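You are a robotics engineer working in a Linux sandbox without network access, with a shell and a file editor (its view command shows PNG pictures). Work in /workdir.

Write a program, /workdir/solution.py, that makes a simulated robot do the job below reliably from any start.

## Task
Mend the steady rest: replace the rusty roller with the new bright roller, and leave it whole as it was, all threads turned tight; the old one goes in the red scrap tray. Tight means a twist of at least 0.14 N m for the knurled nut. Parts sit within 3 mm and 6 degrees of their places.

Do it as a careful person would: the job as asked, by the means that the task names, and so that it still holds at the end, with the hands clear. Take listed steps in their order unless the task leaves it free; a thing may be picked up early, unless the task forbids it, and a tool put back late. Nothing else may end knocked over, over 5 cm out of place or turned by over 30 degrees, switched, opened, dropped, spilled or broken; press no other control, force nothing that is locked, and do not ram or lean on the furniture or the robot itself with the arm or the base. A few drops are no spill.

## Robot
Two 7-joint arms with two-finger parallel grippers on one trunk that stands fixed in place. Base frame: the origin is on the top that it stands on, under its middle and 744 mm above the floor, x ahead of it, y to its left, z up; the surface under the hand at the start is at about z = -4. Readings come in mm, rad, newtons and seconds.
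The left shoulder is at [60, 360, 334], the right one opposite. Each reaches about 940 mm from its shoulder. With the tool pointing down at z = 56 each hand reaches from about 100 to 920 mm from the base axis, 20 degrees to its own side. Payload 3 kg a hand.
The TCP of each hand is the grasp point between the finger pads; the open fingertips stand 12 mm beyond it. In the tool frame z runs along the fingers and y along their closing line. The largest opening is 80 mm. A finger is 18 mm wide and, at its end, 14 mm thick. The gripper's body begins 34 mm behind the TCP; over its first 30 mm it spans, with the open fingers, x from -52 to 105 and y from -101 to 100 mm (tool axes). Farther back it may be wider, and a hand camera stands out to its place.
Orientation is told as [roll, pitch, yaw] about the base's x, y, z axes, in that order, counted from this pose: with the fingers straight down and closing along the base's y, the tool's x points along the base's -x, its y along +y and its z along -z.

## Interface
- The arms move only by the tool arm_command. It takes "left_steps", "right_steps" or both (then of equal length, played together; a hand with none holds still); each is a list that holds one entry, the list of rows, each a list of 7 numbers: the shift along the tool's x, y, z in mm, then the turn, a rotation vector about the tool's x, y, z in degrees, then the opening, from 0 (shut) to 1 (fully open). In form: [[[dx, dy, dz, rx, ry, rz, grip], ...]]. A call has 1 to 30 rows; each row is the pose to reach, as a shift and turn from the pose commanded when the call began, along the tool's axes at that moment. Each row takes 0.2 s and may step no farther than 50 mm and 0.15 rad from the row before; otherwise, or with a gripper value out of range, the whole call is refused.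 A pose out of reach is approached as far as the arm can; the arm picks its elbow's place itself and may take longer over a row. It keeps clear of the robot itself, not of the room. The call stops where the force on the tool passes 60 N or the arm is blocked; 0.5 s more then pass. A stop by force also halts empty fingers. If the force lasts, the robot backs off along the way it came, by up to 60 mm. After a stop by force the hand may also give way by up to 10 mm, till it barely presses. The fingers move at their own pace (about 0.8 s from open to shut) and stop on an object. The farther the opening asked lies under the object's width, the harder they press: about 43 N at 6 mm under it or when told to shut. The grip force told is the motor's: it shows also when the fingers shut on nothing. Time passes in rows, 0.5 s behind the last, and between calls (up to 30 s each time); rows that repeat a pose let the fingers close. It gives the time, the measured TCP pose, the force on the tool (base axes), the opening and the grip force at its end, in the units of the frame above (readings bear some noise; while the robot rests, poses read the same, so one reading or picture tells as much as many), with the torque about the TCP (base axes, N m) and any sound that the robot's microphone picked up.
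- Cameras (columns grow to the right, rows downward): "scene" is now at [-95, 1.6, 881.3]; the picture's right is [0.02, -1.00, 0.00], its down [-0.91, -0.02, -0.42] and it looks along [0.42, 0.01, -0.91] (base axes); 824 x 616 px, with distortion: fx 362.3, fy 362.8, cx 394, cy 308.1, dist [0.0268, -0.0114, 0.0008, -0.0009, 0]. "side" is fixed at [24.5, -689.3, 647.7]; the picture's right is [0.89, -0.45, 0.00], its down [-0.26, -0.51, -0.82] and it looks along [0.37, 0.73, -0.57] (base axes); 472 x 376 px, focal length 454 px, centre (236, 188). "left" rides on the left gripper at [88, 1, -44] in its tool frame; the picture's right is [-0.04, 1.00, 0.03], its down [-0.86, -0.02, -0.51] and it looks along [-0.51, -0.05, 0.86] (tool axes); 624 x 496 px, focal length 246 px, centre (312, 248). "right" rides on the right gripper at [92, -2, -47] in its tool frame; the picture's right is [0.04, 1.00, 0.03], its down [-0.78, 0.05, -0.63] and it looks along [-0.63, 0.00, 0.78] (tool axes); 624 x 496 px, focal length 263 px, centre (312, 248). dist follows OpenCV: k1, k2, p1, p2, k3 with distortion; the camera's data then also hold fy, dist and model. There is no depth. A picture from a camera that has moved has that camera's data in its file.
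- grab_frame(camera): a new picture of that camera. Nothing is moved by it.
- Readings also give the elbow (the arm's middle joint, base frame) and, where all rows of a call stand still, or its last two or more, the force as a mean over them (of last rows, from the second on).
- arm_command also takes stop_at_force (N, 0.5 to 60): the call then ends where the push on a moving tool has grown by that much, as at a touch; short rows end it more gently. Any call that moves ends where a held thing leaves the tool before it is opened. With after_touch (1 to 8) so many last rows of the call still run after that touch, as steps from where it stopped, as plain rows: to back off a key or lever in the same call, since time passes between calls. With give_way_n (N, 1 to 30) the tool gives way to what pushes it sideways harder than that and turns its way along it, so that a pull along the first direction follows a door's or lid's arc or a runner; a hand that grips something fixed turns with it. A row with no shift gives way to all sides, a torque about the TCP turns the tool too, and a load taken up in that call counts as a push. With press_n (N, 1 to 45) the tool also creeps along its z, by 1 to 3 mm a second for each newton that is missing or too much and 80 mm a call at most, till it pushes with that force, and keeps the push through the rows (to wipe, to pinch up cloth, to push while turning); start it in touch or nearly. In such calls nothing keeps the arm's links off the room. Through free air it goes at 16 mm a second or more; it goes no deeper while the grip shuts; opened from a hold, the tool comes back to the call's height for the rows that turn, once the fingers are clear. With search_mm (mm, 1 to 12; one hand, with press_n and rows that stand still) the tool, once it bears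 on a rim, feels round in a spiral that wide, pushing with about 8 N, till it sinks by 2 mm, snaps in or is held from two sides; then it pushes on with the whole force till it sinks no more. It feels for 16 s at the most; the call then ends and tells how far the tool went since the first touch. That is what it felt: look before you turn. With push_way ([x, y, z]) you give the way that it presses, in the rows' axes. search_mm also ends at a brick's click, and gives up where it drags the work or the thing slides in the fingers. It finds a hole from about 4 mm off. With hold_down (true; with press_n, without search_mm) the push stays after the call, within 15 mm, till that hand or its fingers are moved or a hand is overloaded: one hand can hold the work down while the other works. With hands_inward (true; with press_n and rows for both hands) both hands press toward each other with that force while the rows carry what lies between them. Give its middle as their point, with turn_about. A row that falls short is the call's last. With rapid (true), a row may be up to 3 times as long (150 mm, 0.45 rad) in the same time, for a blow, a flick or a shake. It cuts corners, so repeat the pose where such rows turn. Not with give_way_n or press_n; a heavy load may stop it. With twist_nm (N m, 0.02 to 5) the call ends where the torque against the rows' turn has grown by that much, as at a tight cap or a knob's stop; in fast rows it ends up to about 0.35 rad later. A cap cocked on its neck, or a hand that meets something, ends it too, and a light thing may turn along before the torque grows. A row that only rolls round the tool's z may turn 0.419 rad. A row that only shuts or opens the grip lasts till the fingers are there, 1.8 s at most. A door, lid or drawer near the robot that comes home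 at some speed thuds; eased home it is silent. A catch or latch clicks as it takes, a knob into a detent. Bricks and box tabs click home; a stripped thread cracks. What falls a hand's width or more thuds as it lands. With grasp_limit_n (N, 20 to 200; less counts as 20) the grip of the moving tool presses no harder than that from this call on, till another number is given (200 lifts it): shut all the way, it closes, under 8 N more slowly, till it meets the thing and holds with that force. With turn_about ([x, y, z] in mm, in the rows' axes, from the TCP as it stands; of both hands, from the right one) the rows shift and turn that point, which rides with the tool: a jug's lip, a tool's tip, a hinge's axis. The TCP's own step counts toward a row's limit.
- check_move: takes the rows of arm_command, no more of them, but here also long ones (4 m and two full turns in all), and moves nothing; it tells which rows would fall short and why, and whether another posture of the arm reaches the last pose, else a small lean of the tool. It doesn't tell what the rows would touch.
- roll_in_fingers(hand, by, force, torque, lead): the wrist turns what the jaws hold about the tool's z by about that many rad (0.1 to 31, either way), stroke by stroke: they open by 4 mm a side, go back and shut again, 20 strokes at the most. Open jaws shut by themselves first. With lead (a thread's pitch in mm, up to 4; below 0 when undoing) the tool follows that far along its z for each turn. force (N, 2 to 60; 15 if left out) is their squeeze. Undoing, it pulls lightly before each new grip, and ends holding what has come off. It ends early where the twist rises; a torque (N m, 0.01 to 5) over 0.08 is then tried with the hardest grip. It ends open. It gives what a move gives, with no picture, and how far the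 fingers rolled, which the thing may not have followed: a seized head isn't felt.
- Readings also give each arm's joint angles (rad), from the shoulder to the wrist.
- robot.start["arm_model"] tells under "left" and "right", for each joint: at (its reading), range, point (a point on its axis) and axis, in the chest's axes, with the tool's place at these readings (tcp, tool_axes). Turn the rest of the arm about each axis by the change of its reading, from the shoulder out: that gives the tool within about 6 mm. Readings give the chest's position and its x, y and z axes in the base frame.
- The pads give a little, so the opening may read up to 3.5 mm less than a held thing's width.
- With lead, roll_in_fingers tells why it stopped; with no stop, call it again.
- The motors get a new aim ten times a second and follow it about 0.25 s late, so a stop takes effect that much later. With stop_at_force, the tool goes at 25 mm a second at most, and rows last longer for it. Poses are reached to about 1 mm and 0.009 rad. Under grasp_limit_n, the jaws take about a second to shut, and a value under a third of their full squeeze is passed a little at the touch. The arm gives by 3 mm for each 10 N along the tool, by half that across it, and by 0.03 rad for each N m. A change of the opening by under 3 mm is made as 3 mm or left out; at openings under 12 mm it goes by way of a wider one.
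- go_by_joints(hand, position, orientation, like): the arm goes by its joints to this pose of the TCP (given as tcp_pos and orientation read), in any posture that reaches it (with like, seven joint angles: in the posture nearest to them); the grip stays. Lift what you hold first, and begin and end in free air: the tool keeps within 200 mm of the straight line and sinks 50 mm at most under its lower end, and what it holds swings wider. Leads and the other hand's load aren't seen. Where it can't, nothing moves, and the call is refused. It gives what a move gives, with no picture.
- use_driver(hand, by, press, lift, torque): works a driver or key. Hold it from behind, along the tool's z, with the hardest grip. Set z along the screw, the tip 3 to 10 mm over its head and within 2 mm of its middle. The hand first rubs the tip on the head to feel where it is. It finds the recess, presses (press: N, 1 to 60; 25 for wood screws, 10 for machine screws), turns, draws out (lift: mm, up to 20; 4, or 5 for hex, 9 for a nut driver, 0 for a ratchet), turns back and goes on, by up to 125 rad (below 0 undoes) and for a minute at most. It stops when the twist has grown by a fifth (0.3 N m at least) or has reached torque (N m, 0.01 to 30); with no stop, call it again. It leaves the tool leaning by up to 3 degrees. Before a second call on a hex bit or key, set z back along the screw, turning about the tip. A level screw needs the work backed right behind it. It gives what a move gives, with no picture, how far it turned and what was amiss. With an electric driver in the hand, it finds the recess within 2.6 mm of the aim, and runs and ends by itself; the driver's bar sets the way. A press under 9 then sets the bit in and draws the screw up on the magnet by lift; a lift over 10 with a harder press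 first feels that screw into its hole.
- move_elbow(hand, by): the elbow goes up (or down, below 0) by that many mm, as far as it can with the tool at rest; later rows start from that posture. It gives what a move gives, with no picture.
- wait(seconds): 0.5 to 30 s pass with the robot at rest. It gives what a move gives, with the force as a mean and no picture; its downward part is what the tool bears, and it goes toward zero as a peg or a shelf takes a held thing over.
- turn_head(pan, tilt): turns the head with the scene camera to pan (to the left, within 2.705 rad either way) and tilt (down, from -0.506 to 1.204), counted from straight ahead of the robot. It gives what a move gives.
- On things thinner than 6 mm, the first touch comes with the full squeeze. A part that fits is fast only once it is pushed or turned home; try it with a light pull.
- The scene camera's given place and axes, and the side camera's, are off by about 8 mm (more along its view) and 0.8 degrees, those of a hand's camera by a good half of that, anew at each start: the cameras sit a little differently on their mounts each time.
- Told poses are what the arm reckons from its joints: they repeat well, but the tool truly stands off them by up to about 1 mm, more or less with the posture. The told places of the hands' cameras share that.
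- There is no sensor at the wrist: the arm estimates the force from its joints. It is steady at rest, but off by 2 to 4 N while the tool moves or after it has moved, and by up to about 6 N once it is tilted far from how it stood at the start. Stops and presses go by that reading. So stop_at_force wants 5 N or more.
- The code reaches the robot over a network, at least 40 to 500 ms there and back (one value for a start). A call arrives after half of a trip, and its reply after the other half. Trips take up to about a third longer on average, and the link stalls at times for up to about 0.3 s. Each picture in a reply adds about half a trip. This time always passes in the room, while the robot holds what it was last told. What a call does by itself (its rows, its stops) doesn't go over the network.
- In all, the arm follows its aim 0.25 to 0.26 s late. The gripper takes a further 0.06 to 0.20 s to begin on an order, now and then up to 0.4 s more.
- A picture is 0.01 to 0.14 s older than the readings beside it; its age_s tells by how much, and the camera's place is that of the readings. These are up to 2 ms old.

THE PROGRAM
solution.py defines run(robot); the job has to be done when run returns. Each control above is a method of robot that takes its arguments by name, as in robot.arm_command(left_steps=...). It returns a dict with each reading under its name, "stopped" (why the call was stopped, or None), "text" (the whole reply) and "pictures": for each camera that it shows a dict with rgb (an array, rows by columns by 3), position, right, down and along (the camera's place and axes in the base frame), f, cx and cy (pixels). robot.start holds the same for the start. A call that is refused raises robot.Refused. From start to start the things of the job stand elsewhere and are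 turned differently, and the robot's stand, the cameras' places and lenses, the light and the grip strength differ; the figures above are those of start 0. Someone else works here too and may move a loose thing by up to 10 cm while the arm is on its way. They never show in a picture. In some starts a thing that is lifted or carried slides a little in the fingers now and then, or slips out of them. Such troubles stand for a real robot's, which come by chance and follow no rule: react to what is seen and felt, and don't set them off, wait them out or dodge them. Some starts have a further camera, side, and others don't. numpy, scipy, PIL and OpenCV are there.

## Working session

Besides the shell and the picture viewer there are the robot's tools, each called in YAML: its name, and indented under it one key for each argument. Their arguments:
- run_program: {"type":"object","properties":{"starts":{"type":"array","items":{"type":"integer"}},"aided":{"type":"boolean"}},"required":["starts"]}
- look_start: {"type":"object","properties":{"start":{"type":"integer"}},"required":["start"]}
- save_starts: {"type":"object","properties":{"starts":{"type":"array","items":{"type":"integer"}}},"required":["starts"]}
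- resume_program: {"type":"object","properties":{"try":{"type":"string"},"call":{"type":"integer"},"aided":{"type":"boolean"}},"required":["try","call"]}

Start 0 reads:
time_s: 0.0
left_tcp_pos: [485.9, 233.3, 344.2]
left_orientation: [0.0, 0.0, -0.002]
left_force: [-0.3, 0.1, 0.0]
left_wrist_torque: [0.01, -0.04, 0.0]
left_opening: 79.9
left_gripper_force: 0.1
left_joint angles: [0.169, -0.323, 0.112, 2.382, 0.04, 1.08, 0.255]
left_elbow: [36.0, 355.2, 660.1]
right_tcp_pos: [498.3, -180.4, 323.6]
right_orientation: [0.0, 0.0, 0.0]
right_force: [0.0, 0.0, 0.0]
right_wrist_torque: [-0.02, -0.02, 0.0]
right_opening: 79.9
right_gripper_force: 0.1
right_joint angles: [0.262, -0.211, 0.12, 2.328, 0.03, 1.023, 0.365]
right_elbow: [71.2, -347.0, 659.9]
chest position: [-0.2, 0.1, 333.9]
chest axes: [[1.0, 0.0, 0.0], [0.0, 1.0, 0.0], [0.0, 0.0, 1.0]]
head pan, tilt: [0.024, 1.136]
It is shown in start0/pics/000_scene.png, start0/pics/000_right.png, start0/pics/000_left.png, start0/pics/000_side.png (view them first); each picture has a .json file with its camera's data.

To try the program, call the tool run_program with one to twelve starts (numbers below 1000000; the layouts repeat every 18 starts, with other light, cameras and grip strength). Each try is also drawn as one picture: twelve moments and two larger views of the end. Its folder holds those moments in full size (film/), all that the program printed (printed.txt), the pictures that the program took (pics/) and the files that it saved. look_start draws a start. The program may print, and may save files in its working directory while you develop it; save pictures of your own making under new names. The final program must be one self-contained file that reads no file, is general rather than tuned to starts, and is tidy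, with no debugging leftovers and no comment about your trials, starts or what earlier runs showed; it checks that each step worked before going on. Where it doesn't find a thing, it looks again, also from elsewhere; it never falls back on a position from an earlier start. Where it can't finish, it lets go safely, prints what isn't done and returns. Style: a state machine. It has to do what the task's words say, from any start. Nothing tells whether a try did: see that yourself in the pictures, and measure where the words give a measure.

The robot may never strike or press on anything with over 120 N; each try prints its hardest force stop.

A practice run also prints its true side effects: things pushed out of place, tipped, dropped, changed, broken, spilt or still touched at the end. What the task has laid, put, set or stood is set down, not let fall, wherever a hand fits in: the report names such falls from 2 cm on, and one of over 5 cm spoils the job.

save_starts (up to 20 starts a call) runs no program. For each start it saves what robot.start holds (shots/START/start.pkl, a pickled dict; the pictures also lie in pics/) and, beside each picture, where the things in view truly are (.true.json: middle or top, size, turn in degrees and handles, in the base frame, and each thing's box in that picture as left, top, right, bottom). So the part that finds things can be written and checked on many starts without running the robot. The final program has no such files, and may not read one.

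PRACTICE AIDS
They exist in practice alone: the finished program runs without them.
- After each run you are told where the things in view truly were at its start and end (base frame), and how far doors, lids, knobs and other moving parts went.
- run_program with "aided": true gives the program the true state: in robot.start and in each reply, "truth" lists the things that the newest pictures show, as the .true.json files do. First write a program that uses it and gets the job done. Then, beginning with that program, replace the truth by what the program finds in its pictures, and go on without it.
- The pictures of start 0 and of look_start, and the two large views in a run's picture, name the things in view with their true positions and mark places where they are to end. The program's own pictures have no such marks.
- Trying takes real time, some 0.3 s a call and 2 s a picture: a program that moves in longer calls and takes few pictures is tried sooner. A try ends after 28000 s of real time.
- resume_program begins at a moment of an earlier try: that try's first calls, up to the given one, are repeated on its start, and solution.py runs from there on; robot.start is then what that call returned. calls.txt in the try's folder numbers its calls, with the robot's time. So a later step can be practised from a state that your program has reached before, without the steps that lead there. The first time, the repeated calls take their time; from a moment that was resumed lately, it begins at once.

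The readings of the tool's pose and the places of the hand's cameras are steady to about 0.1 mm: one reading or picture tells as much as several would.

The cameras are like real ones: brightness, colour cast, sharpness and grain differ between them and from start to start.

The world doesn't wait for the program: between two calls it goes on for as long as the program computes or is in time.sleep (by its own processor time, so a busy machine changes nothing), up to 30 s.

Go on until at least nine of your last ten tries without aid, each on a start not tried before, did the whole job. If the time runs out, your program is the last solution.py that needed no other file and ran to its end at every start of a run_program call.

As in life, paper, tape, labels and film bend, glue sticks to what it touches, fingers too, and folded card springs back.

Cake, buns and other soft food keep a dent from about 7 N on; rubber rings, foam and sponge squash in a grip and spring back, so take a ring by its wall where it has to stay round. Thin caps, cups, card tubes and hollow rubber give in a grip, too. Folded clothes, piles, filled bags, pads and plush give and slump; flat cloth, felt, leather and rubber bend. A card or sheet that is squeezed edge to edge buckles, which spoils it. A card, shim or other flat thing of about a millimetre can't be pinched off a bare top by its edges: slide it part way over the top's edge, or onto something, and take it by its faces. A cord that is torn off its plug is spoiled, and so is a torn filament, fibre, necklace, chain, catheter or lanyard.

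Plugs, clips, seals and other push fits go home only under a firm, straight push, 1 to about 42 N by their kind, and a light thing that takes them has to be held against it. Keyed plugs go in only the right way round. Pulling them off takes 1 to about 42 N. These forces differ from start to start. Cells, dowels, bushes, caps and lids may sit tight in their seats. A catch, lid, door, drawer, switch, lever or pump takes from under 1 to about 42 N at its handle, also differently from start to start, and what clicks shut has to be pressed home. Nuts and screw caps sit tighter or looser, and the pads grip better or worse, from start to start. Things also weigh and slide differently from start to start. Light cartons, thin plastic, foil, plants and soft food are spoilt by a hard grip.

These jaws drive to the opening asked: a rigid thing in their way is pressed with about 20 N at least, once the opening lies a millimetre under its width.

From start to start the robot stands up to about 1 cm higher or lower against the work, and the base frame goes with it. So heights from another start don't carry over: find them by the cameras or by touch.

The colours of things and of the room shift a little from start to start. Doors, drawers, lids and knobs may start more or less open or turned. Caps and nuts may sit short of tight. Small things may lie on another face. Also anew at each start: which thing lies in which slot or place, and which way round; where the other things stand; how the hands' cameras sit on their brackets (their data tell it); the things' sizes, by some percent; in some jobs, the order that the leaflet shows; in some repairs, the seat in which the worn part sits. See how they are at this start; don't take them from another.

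```bash
cd /workdir && ls -laR . | head -50 && cat start0/pics/*.json
```

```text
.:
total 16
drwxr-xr-x  4 agent agent 4096 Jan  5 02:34 .
drwxr-xr-x 22 root  root  4096 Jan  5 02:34 ..
drwxr-xr-x  2 agent agent 4096 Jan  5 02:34 pics
drwxr-xr-x  3 agent agent 4096 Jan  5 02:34 start0

./pics:
total 8
drwxr-xr-x 2 agent agent 4096 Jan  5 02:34 .
drwxr-xr-x 4 agent agent 4096 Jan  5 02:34 ..

./start0:
total 12
drwxr-xr-x 3 agent agent 4096 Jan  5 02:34 .
drwxr-xr-x 4 agent agent 4096 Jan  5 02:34 ..
drwxr-xr-x 2 agent agent 4096 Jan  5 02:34 pics

./start0/pics:
total 1616
drwxr-xr-x 2 agent agent   4096 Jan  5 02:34 .
drwxr-xr-x 3 agent agent   4096 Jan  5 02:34 ..
-rw-r--r-- 1 agent agent    196 Jan  1  1970 000_left.json
-rw-r--r-- 1 agent agent 421311 Jan  1  1970 000_left.png
-rw-r--r-- 1 agent agent    198 Jan  1  1970 000_right.json
-rw-r--r-- 1 agent agent 356175 Jan  1  1970 000_right.png
-rw-r--r-- 1 agent agent    272 Jan  1  1970 000_scene.json
-rw-r--r-- 1 agent agent 569176 Jan  1  1970 000_scene.png
-rw-r--r-- 1 agent agent    194 Jan  1  1970 000_side.json
-rw-r--r-- 1 agent agent 279643 Jan  1  1970 000_side.png
{"position": [398.1, 235.4, 388.0], "right": [0.046, 0.9983, -0.0333], "down": [0.8585, -0.0225, 0.5123], "along": [0.5108, -0.0521, -0.8581], "f": 245.5, "cx": 312.0, "cy": 248.0, "age_s": 0.036}{"position": [406.7, -181.8, 370.2], "right": [-0.0373, 0.9987, -0.0342], "down": [0.7777, 0.0506, 0.6267], "along": [0.6276, -0.0032, -0.7786], "f": 263.1, "cx": 312.0, "cy": 248.0, "age_s": 0.035}{"position": [-95.0, 1.6, 881.3], "right": [0.0246, -0.9997, 0.0], "down": [-0.9069, -0.0223, -0.4207], "along": [0.4206, 0.0103, -0.9072], "f": 362.3, "cx": 394.0, "cy": 308.1, "fy": 362.8, "dist": [0.0268, -0.0114, 0.0008, -0.0009, 0], "model": "radial", "age_s":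 0.017}{"position": [24.5, -689.3, 647.7], "right": [0.8907, -0.4546, 0.0], "down": [-0.2601, -0.5095, -0.8202], "along": [0.3729, 0.7305, -0.5721], "f": 453.9, "cx": 236.0, "cy": 188.0, "age_s": 0.04}
```

View /workdir/start0/pics/000_scene.png

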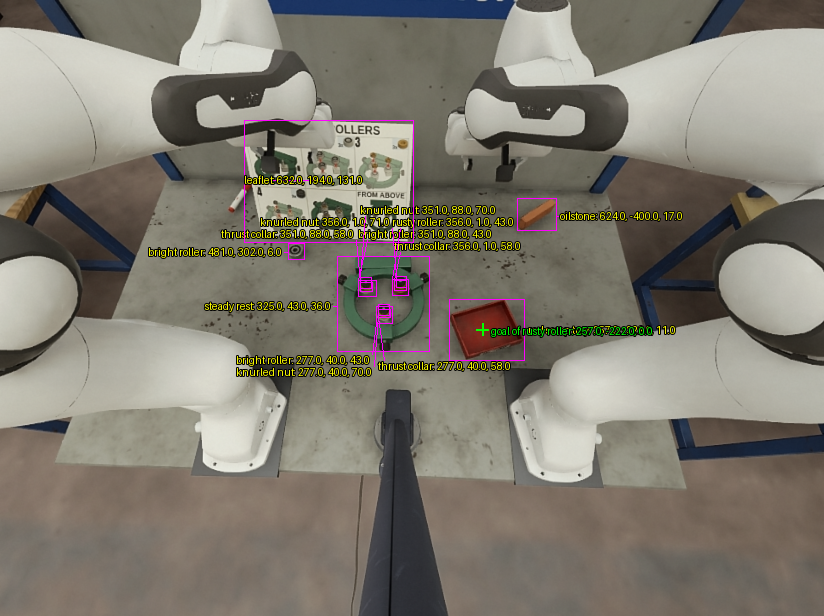

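View /workdir/start0/pics/000_right.png

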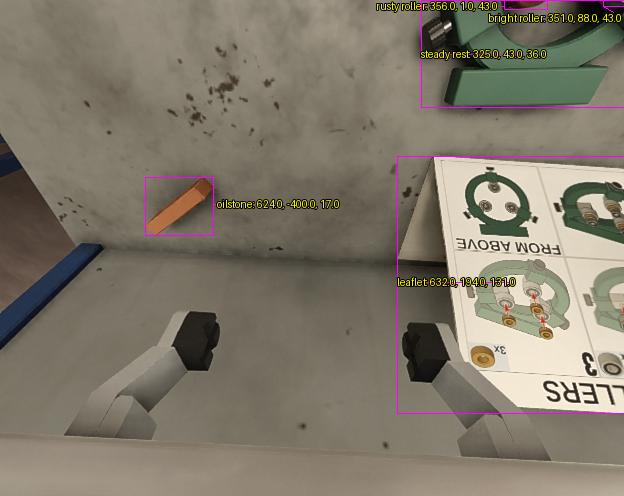

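View /workdir/start0/pics/000_left.png

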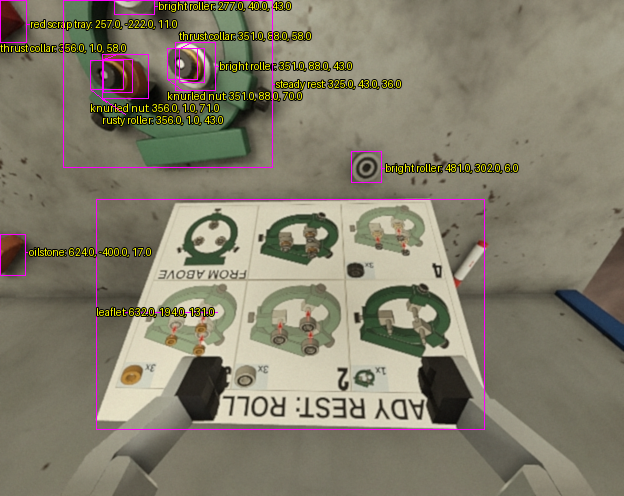

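View /workdir/start0/pics/000_side.png

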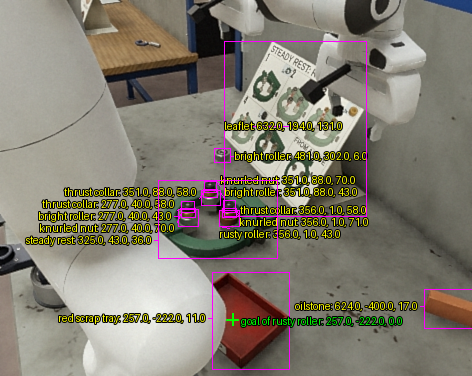

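save_starts:
  starts: [0,1,2,3,4,5,6,7,8,9,10,11,12,13,14,15,16,17]

```text
shots/0: start.pkl, pics/000_scene.true.json, pics/000_right.true.json, pics/000_left.true.json, pics/000_side.true.json
shots/1: start.pkl, pics/000_scene.true.json, pics/000_right.true.json, pics/000_left.true.json, pics/000_side.true.json
shots/2: start.pkl, pics/000_scene.true.json, pics/000_right.true.json, pics/000_left.true.json, pics/000_side.true.json
shots/3: start.pkl, pics/000_scene.true.json, pics/000_right.true.json, pics/000_left.true.json, pics/000_side.true.json
shots/4: start.pkl, pics/000_scene.true.json, pics/000_right.true.json, pics/000_left.true.json, pics/000_side.true.json
shots/5: start.pkl, pics/000_scene.true.json, pics/000_right.true.json, pics/000_left.true.json, pics/000_side.true.json
shots/6: start.pkl, pics/000_scene.true.json, pics/000_right.true.json, pics/000_left.true.json, pics/000_side.true.json
shots/7: start.pkl, pics/000_scene.true.json, pics/000_right.true.json, pics/000_left.true.json, pics/000_side.true.json
shots/8: start.pkl, pics/000_scene.true.json, pics/000_right.true.json, pics/000_left.true.json, pics/000_side.true.json
shots/9: start.pkl, pics/000_scene.true.json, pics/000_right.true.json, pics/000_left.true.json, pics/000_side.true.json
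shots/10: start.pkl, pics/000_scene.true.json, pics/000_right.true.json, pics/000_left.true.json, pics/000_side.true.json
shots/11: start.pkl, pics/000_scene.true.json, pics/000_right.true.json, pics/000_left.true.json, pics/000_side.true.json
shots/12: start.pkl, pics/000_scene.true.json, pics/000_right.true.json, pics/000_left.true.json, pics/000_side.true.json
shots/13: start.pkl, pics/000_scene.true.json, pics/000_right.true.json, pics/000_left.true.json, pics/000_side.true.json
shots/14: start.pkl, pics/000_scene.true.json, pics/000_right.true.json, pics/000_left.true.json, pics/000_side.true.json
shots/15: start.pkl, pics/000_scene.true.json, pics/000_right.true.json, pics/000_left.true.json, pics/000_side.true.json
shots/16: start.pkl, pics/000_scene.true.json, pics/000_right.true.json, pics/000_left.true.json, pics/000_side.true.json
shots/17: start.pkl, pics/000_scene.true.json, pics/000_right.true.json, pics/000_left.true.json, pics/000_side.true.json
```

```bash
cd /workdir && ls shots/0 shots/0/pics && cat shots/0/pics/000_scene.true.json && python3 -c "
import pickle
s=pickle.load(open('shots/0/start.pkl','rb'))
for k,v in s.items():
    if k=='pictures':
        for c,p in v.items(): print(c,{a:(b if a!='rgb' else b.shape) for a,b in p.items()})
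    else: print(k,v)
"; nproc; free -g; python3 -c "import cv2,scipy,numpy;print(cv2.__version__,scipy.__version__,numpy.__version__)"; pip list 2>/dev/null
```

```text
shots/0:
pics
start.pkl

shots/0/pics:
000_left.json
000_left.png
000_left.true.json
000_right.json
000_right.png
000_right.true.json
000_scene.json
000_scene.png
000_scene.true.json
000_side.json
000_side.png
000_side.true.json
{"time_s": 0.0, "things": [{"name": "bright roller", "centre": [277.0, 40.0, 43.0], "size": [43.0, 43.0, 19.0], "yaw": -87.0, "tilt": 0, "foot_top_z": [33.0, 52.0], "box": [376, 306, 392, 323]}, {"name": "thrust collar", "centre": [277.0, 40.0, 58.0], "size": [30.0, 30.0, 11.0], "yaw": -87.0, "tilt": 0, "foot_top_z": [52.0, 63.0], "box": [378, 309, 390, 317]}, {"name": "bright roller", "centre": [481.0, 302.0, 6.0], "size": [43.0, 43.0, 19.0], "yaw": -124.0, "tilt": 0, "foot_top_z": [-4.0, 16.0], "box": [288, 243, 304, 259]}, {"name": "thrust collar", "centre": [356.0, 1.0, 58.0], "size": [30.0, 30.0, 11.0], "yaw": -87.0, "tilt": 0, "foot_top_z": [52.0, 63.0], "box": [394, 280, 406, 290]}, {"name": "bright roller", "centre": [351.0, 88.0, 43.0], "size": [43.0, 43.0, 19.0], "yaw": -87.0, "tilt": 0, "foot_top_z": [33.0, 52.0], "box": [358, 280, 376, 296]}, {"name": "thrust collar", "centre": [351.0, 88.0, 58.0], "size": [30.0, 30.0, 11.0], "yaw": -87.0, "tilt": 0, "foot_top_z": [52.0, 63.0], "box": [360, 282, 372, 291]}, {"name": "knurled nut", "centre": [277.0, 40.0, 70.0], "size": [26.0, 26.0, 14.0], "yaw": -87.0, "tilt": 0, "foot_top_z": [63.0, 77.0], "box": [378, 304, 389, 315]}, {"name": "knurled nut", "centre": [356.0, 1.0, 71.0], "size": [26.0, 26.0, 14.0], "yaw": -140.0, "tilt": 0, "foot_top_z": [64.0, 78.0], "box": [396, 276, 406, 287]}, {"name": "knurled nut", "centre": [351.0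, 88.0, 70.0], "size": [26.0, 26.0, 14.0], "yaw": -87.0, "tilt": 0, "foot_top_z": [63.0, 77.0], "box": [360, 277, 371, 288]}, {"name": "rusty roller", "centre": [356.0, 1.0, 43.0], "size": [43.0, 43.0, 19.0], "yaw": -87.0, "tilt": 0, "foot_top_z": [33.0, 52.0], "box": [392, 279, 408, 295]}, {"name": "red scrap tray", "top": [257.0, -222.0, 0.0], "size": [135.0, 102.0], "yaw": -71.0}, {"name": "leaflet", "centre": [632.0, 194.0, 131.0], "size": [428.0, 196.0, 270.0], "yaw": -91.0, "tilt": 0, "foot_top_z": [-4.0, 267.0], "box": [244, 120, 413, 242]}, {"name": "oilstone", "centre": [624.0, -400.0, 17.0], "size": [124.0, 41.0, 22.0], "yaw": -53.0, "tilt": 90, "foot_top_z": [-4.0, 37.0], "box": [517, 198, 556, 230]}, {"name": "red scrap tray", "centre": [257.0, -222.0, 11.0], "size": [151.0, 119.0, 30.0], "yaw": -71.0, "tilt": 0, "foot_top_z": [-4.0, 26.0], "box": [449, 299, 524, 360]}, {"name": "steady rest", "centre": [325.0, 43.0, 36.0], "size": [252.0, 269.0, 79.0], "yaw": -87.0, "tilt": 0, "foot_top_z": [-4.0, 75.0], "box": [337, 256, 429, 351]}]}stopped None
text time_s: 0.0
left_tcp_pos: [485.9, 233.3, 344.2]
left_orientation: [0.0, 0.0, -0.002]
left_force: [-0.3, 0.1, 0.0]
left_wrist_torque: [0.01, -0.04, 0.0]
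left_opening: 79.9
left_gripper_force: 0.1
left_joint angles: [0.169, -0.323, 0.112, 2.382, 0.04, 1.08, 0.255]
left_elbow: [36.0, 355.2, 660.1]
right_tcp_pos: [498.3, -180.4, 323.6]
right_orientation: [0.0, 0.0, 0.0]
right_force: [0.0, 0.0, 0.0]
right_wrist_torque: [-0.02, -0.02, 0.0]
right_opening: 79.9
right_gripper_force: 0.1
right_joint angles: [0.262, -0.211, 0.12, 2.328, 0.03, 1.023, 0.365]
right_elbow: [71.2, -347.0, 659.9]
chest position: [-0.2, 0.1, 333.9]
chest axes: [[1.0, 0.0, 0.0], [0.0, 1.0, 0.0], [0.0, 0.0, 1.0]]
head pan, tilt: [0.024, 1.136]
time_s 0.0
left_tcp_pos [485.9, 233.3, 344.2]
left_orientation [0.0, 0.0, -0.002]
left_force [-0.3, 0.1, 0.0]
left_wrist_torque [0.01, -0.04, 0.0]
left_opening 79.9
left_gripper_force 0.1
left_joint angles [0.169, -0.323, 0.112, 2.382, 0.04, 1.08, 0.255]
left_elbow [36.0, 355.2, 660.1]
right_tcp_pos [498.3, -180.4, 323.6]
right_orientation [0.0, 0.0, 0.0]
right_force [0.0, 0.0, 0.0]
right_wrist_torque [-0.02, -0.02, 0.0]
right_opening 79.9
right_gripper_force 0.1
right_joint angles [0.262, -0.211, 0.12, 2.328, 0.03, 1.023, 0.365]
right_elbow [71.2, -347.0, 659.9]
chest position [-0.2, 0.1, 333.9]
chest axes [[1.0, 0.0, 0.0], [0.0, 1.0, 0.0], [0.0, 0.0, 1.0]]
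head pan, tilt [0.024, 1.136]
scene {'position': array([-95. ,   1.6, 881.3]), 'right': array([ 0.0246, -0.9997,  0.    ]), 'down': array([-0.9069, -0.0223, -0.4207]), 'along': array([ 0.4206,  0.0103, -0.9072]), 'f': 362.3, 'cx': 394.0, 'cy': 308.1, 'fy': 362.8, 'dist': array([ 0.0268, -0.0114,  0.0008, -0.0009,  0.    ]), 'model': 'radial', 'age_s': 0.017, 'rgb': (616, 824, 3)}
right {'position': array([ 406.7, -181.8,  370.2]), 'right': array([-0.0373,  0.9987, -0.0342]), 'down': array([0.7777, 0.0506, 0.6267]), 'along': array([ 0.6276, -0.0032, -0.7786]), 'f': 263.1, 'cx': 312.0, 'cy': 248.0, 'age_s': 0.035, 'rgb': (496, 624, 3)}
left {'position': array([398.1, 235.4, 388. ]), 'right': array([ 0.046 ,  0.9983, -0.0333]), 'down': array([ 0.8585, -0.0225,  0.5123]), 'along': array([ 0.5108, -0.0521, -0.8581]), 'f': 245.5, 'cx': 312.0, 'cy': 248.0, 'age_s': 0.036, 'rgb': (496, 624, 3)}
side {'position': array([  24.5, -689.3,  647.7]), 'right': array([ 0.8907, -0.4546,  0.    ]), 'down': array([-0.2601, -0.5095, -0.8202]), 'along': array([ 0.3729,  0.7305, -0.5721]), 'f': 453.9, 'cx': 236.0, 'cy': 188.0, 'age_s': 0.04, 'rgb': (376, 472, 3)}
arm_model {'left': {'at': [0.16877, -0.32219, 0.11222, 2.38272, 0.03997, 1.07984, 0.25482], 'range': [[-2.86234, 2.86234], [-1.72788, 1.72788], [-2.86234, 2.86234], [0.10472, 3.03687], [-2.86234, 2.86234], [-0.57596, 3.12414], [-3.64774, 2.07694]], 'point': [[60.0, 360.0, 0.0], [60.0, 360.0, 0.0], [-38.6, 376.8, 299.8], [36.5, 354.6, 325.7], [400.8, 255.7, 217.3], [400.8, 255.7, 217.3], [485.9, 233.5, 110.2]], 'axis': [[0.0, 0.0, -1.0], [0.1679, 0.9858, 0.0], [0.3121, -0.0532, -0.9486], [0.2716, 0.9617, 0.0355], [-0.8529, 0.2235, 0.4718], [0.2536, 0.9673, 0.0003], [0.0003, -0.0004, 1.0]], 'slides': [False, False, False, False, False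, False, False], 'tcp': [485.8, 233.5, 10.2], 'tool_axes': [[-1.0, 0.0016, 0.0003], [0.0016, 1.0, 0.0004], [-0.0003, 0.0004, -1.0]]}, 'right': {'at': [0.2625, -0.21084, 0.12113, 2.32757, 0.0295, 1.02346, 0.3653], 'range': [[-2.86234, 2.86234], [-1.72788, 1.72788], [-2.86234, 2.86234], [0.10472, 3.03687], [-2.86234, 2.86234], [-0.57596, 3.12414], [-3.64774, 2.07694]], 'point': [[60.0, -360.0, 0.0], [60.0, -360.0, 0.0], [-3.9, -377.2, 309.0], [70.9, -346.8, 326.2], [416.3, -211.9, 196.8], [416.3, -211.9, 196.8], [498.5, -180.5, 89.8]], 'axis': [[0.0, 0.0, 1.0], [-0.2596, 0.9657, 0.0], [-0.2021, -0.0543, 0.9779], [-0.3717, 0.928, -0.0253], [0.7975, 0.3053, -0.5204], [-0.3575, 0.9339, -0.0001], [0.0001, -0.0001, -1.0]], 'slides': [False, False, False, False, False, False, False], 'tcp': [498.5, -180.5, -10.2], 'tool_axes': [[-1.0, -0.0004, -0.0001], [-0.0004, 1.0, -0.0001], [0.0001, -0.0001, -1.0]]}}
2
               total        used        free      shared  buff/cache   available
Mem:               3           0           3           0           0           3
Swap:              0           0           0
4.12.0 1.16.1 2.3.5
```

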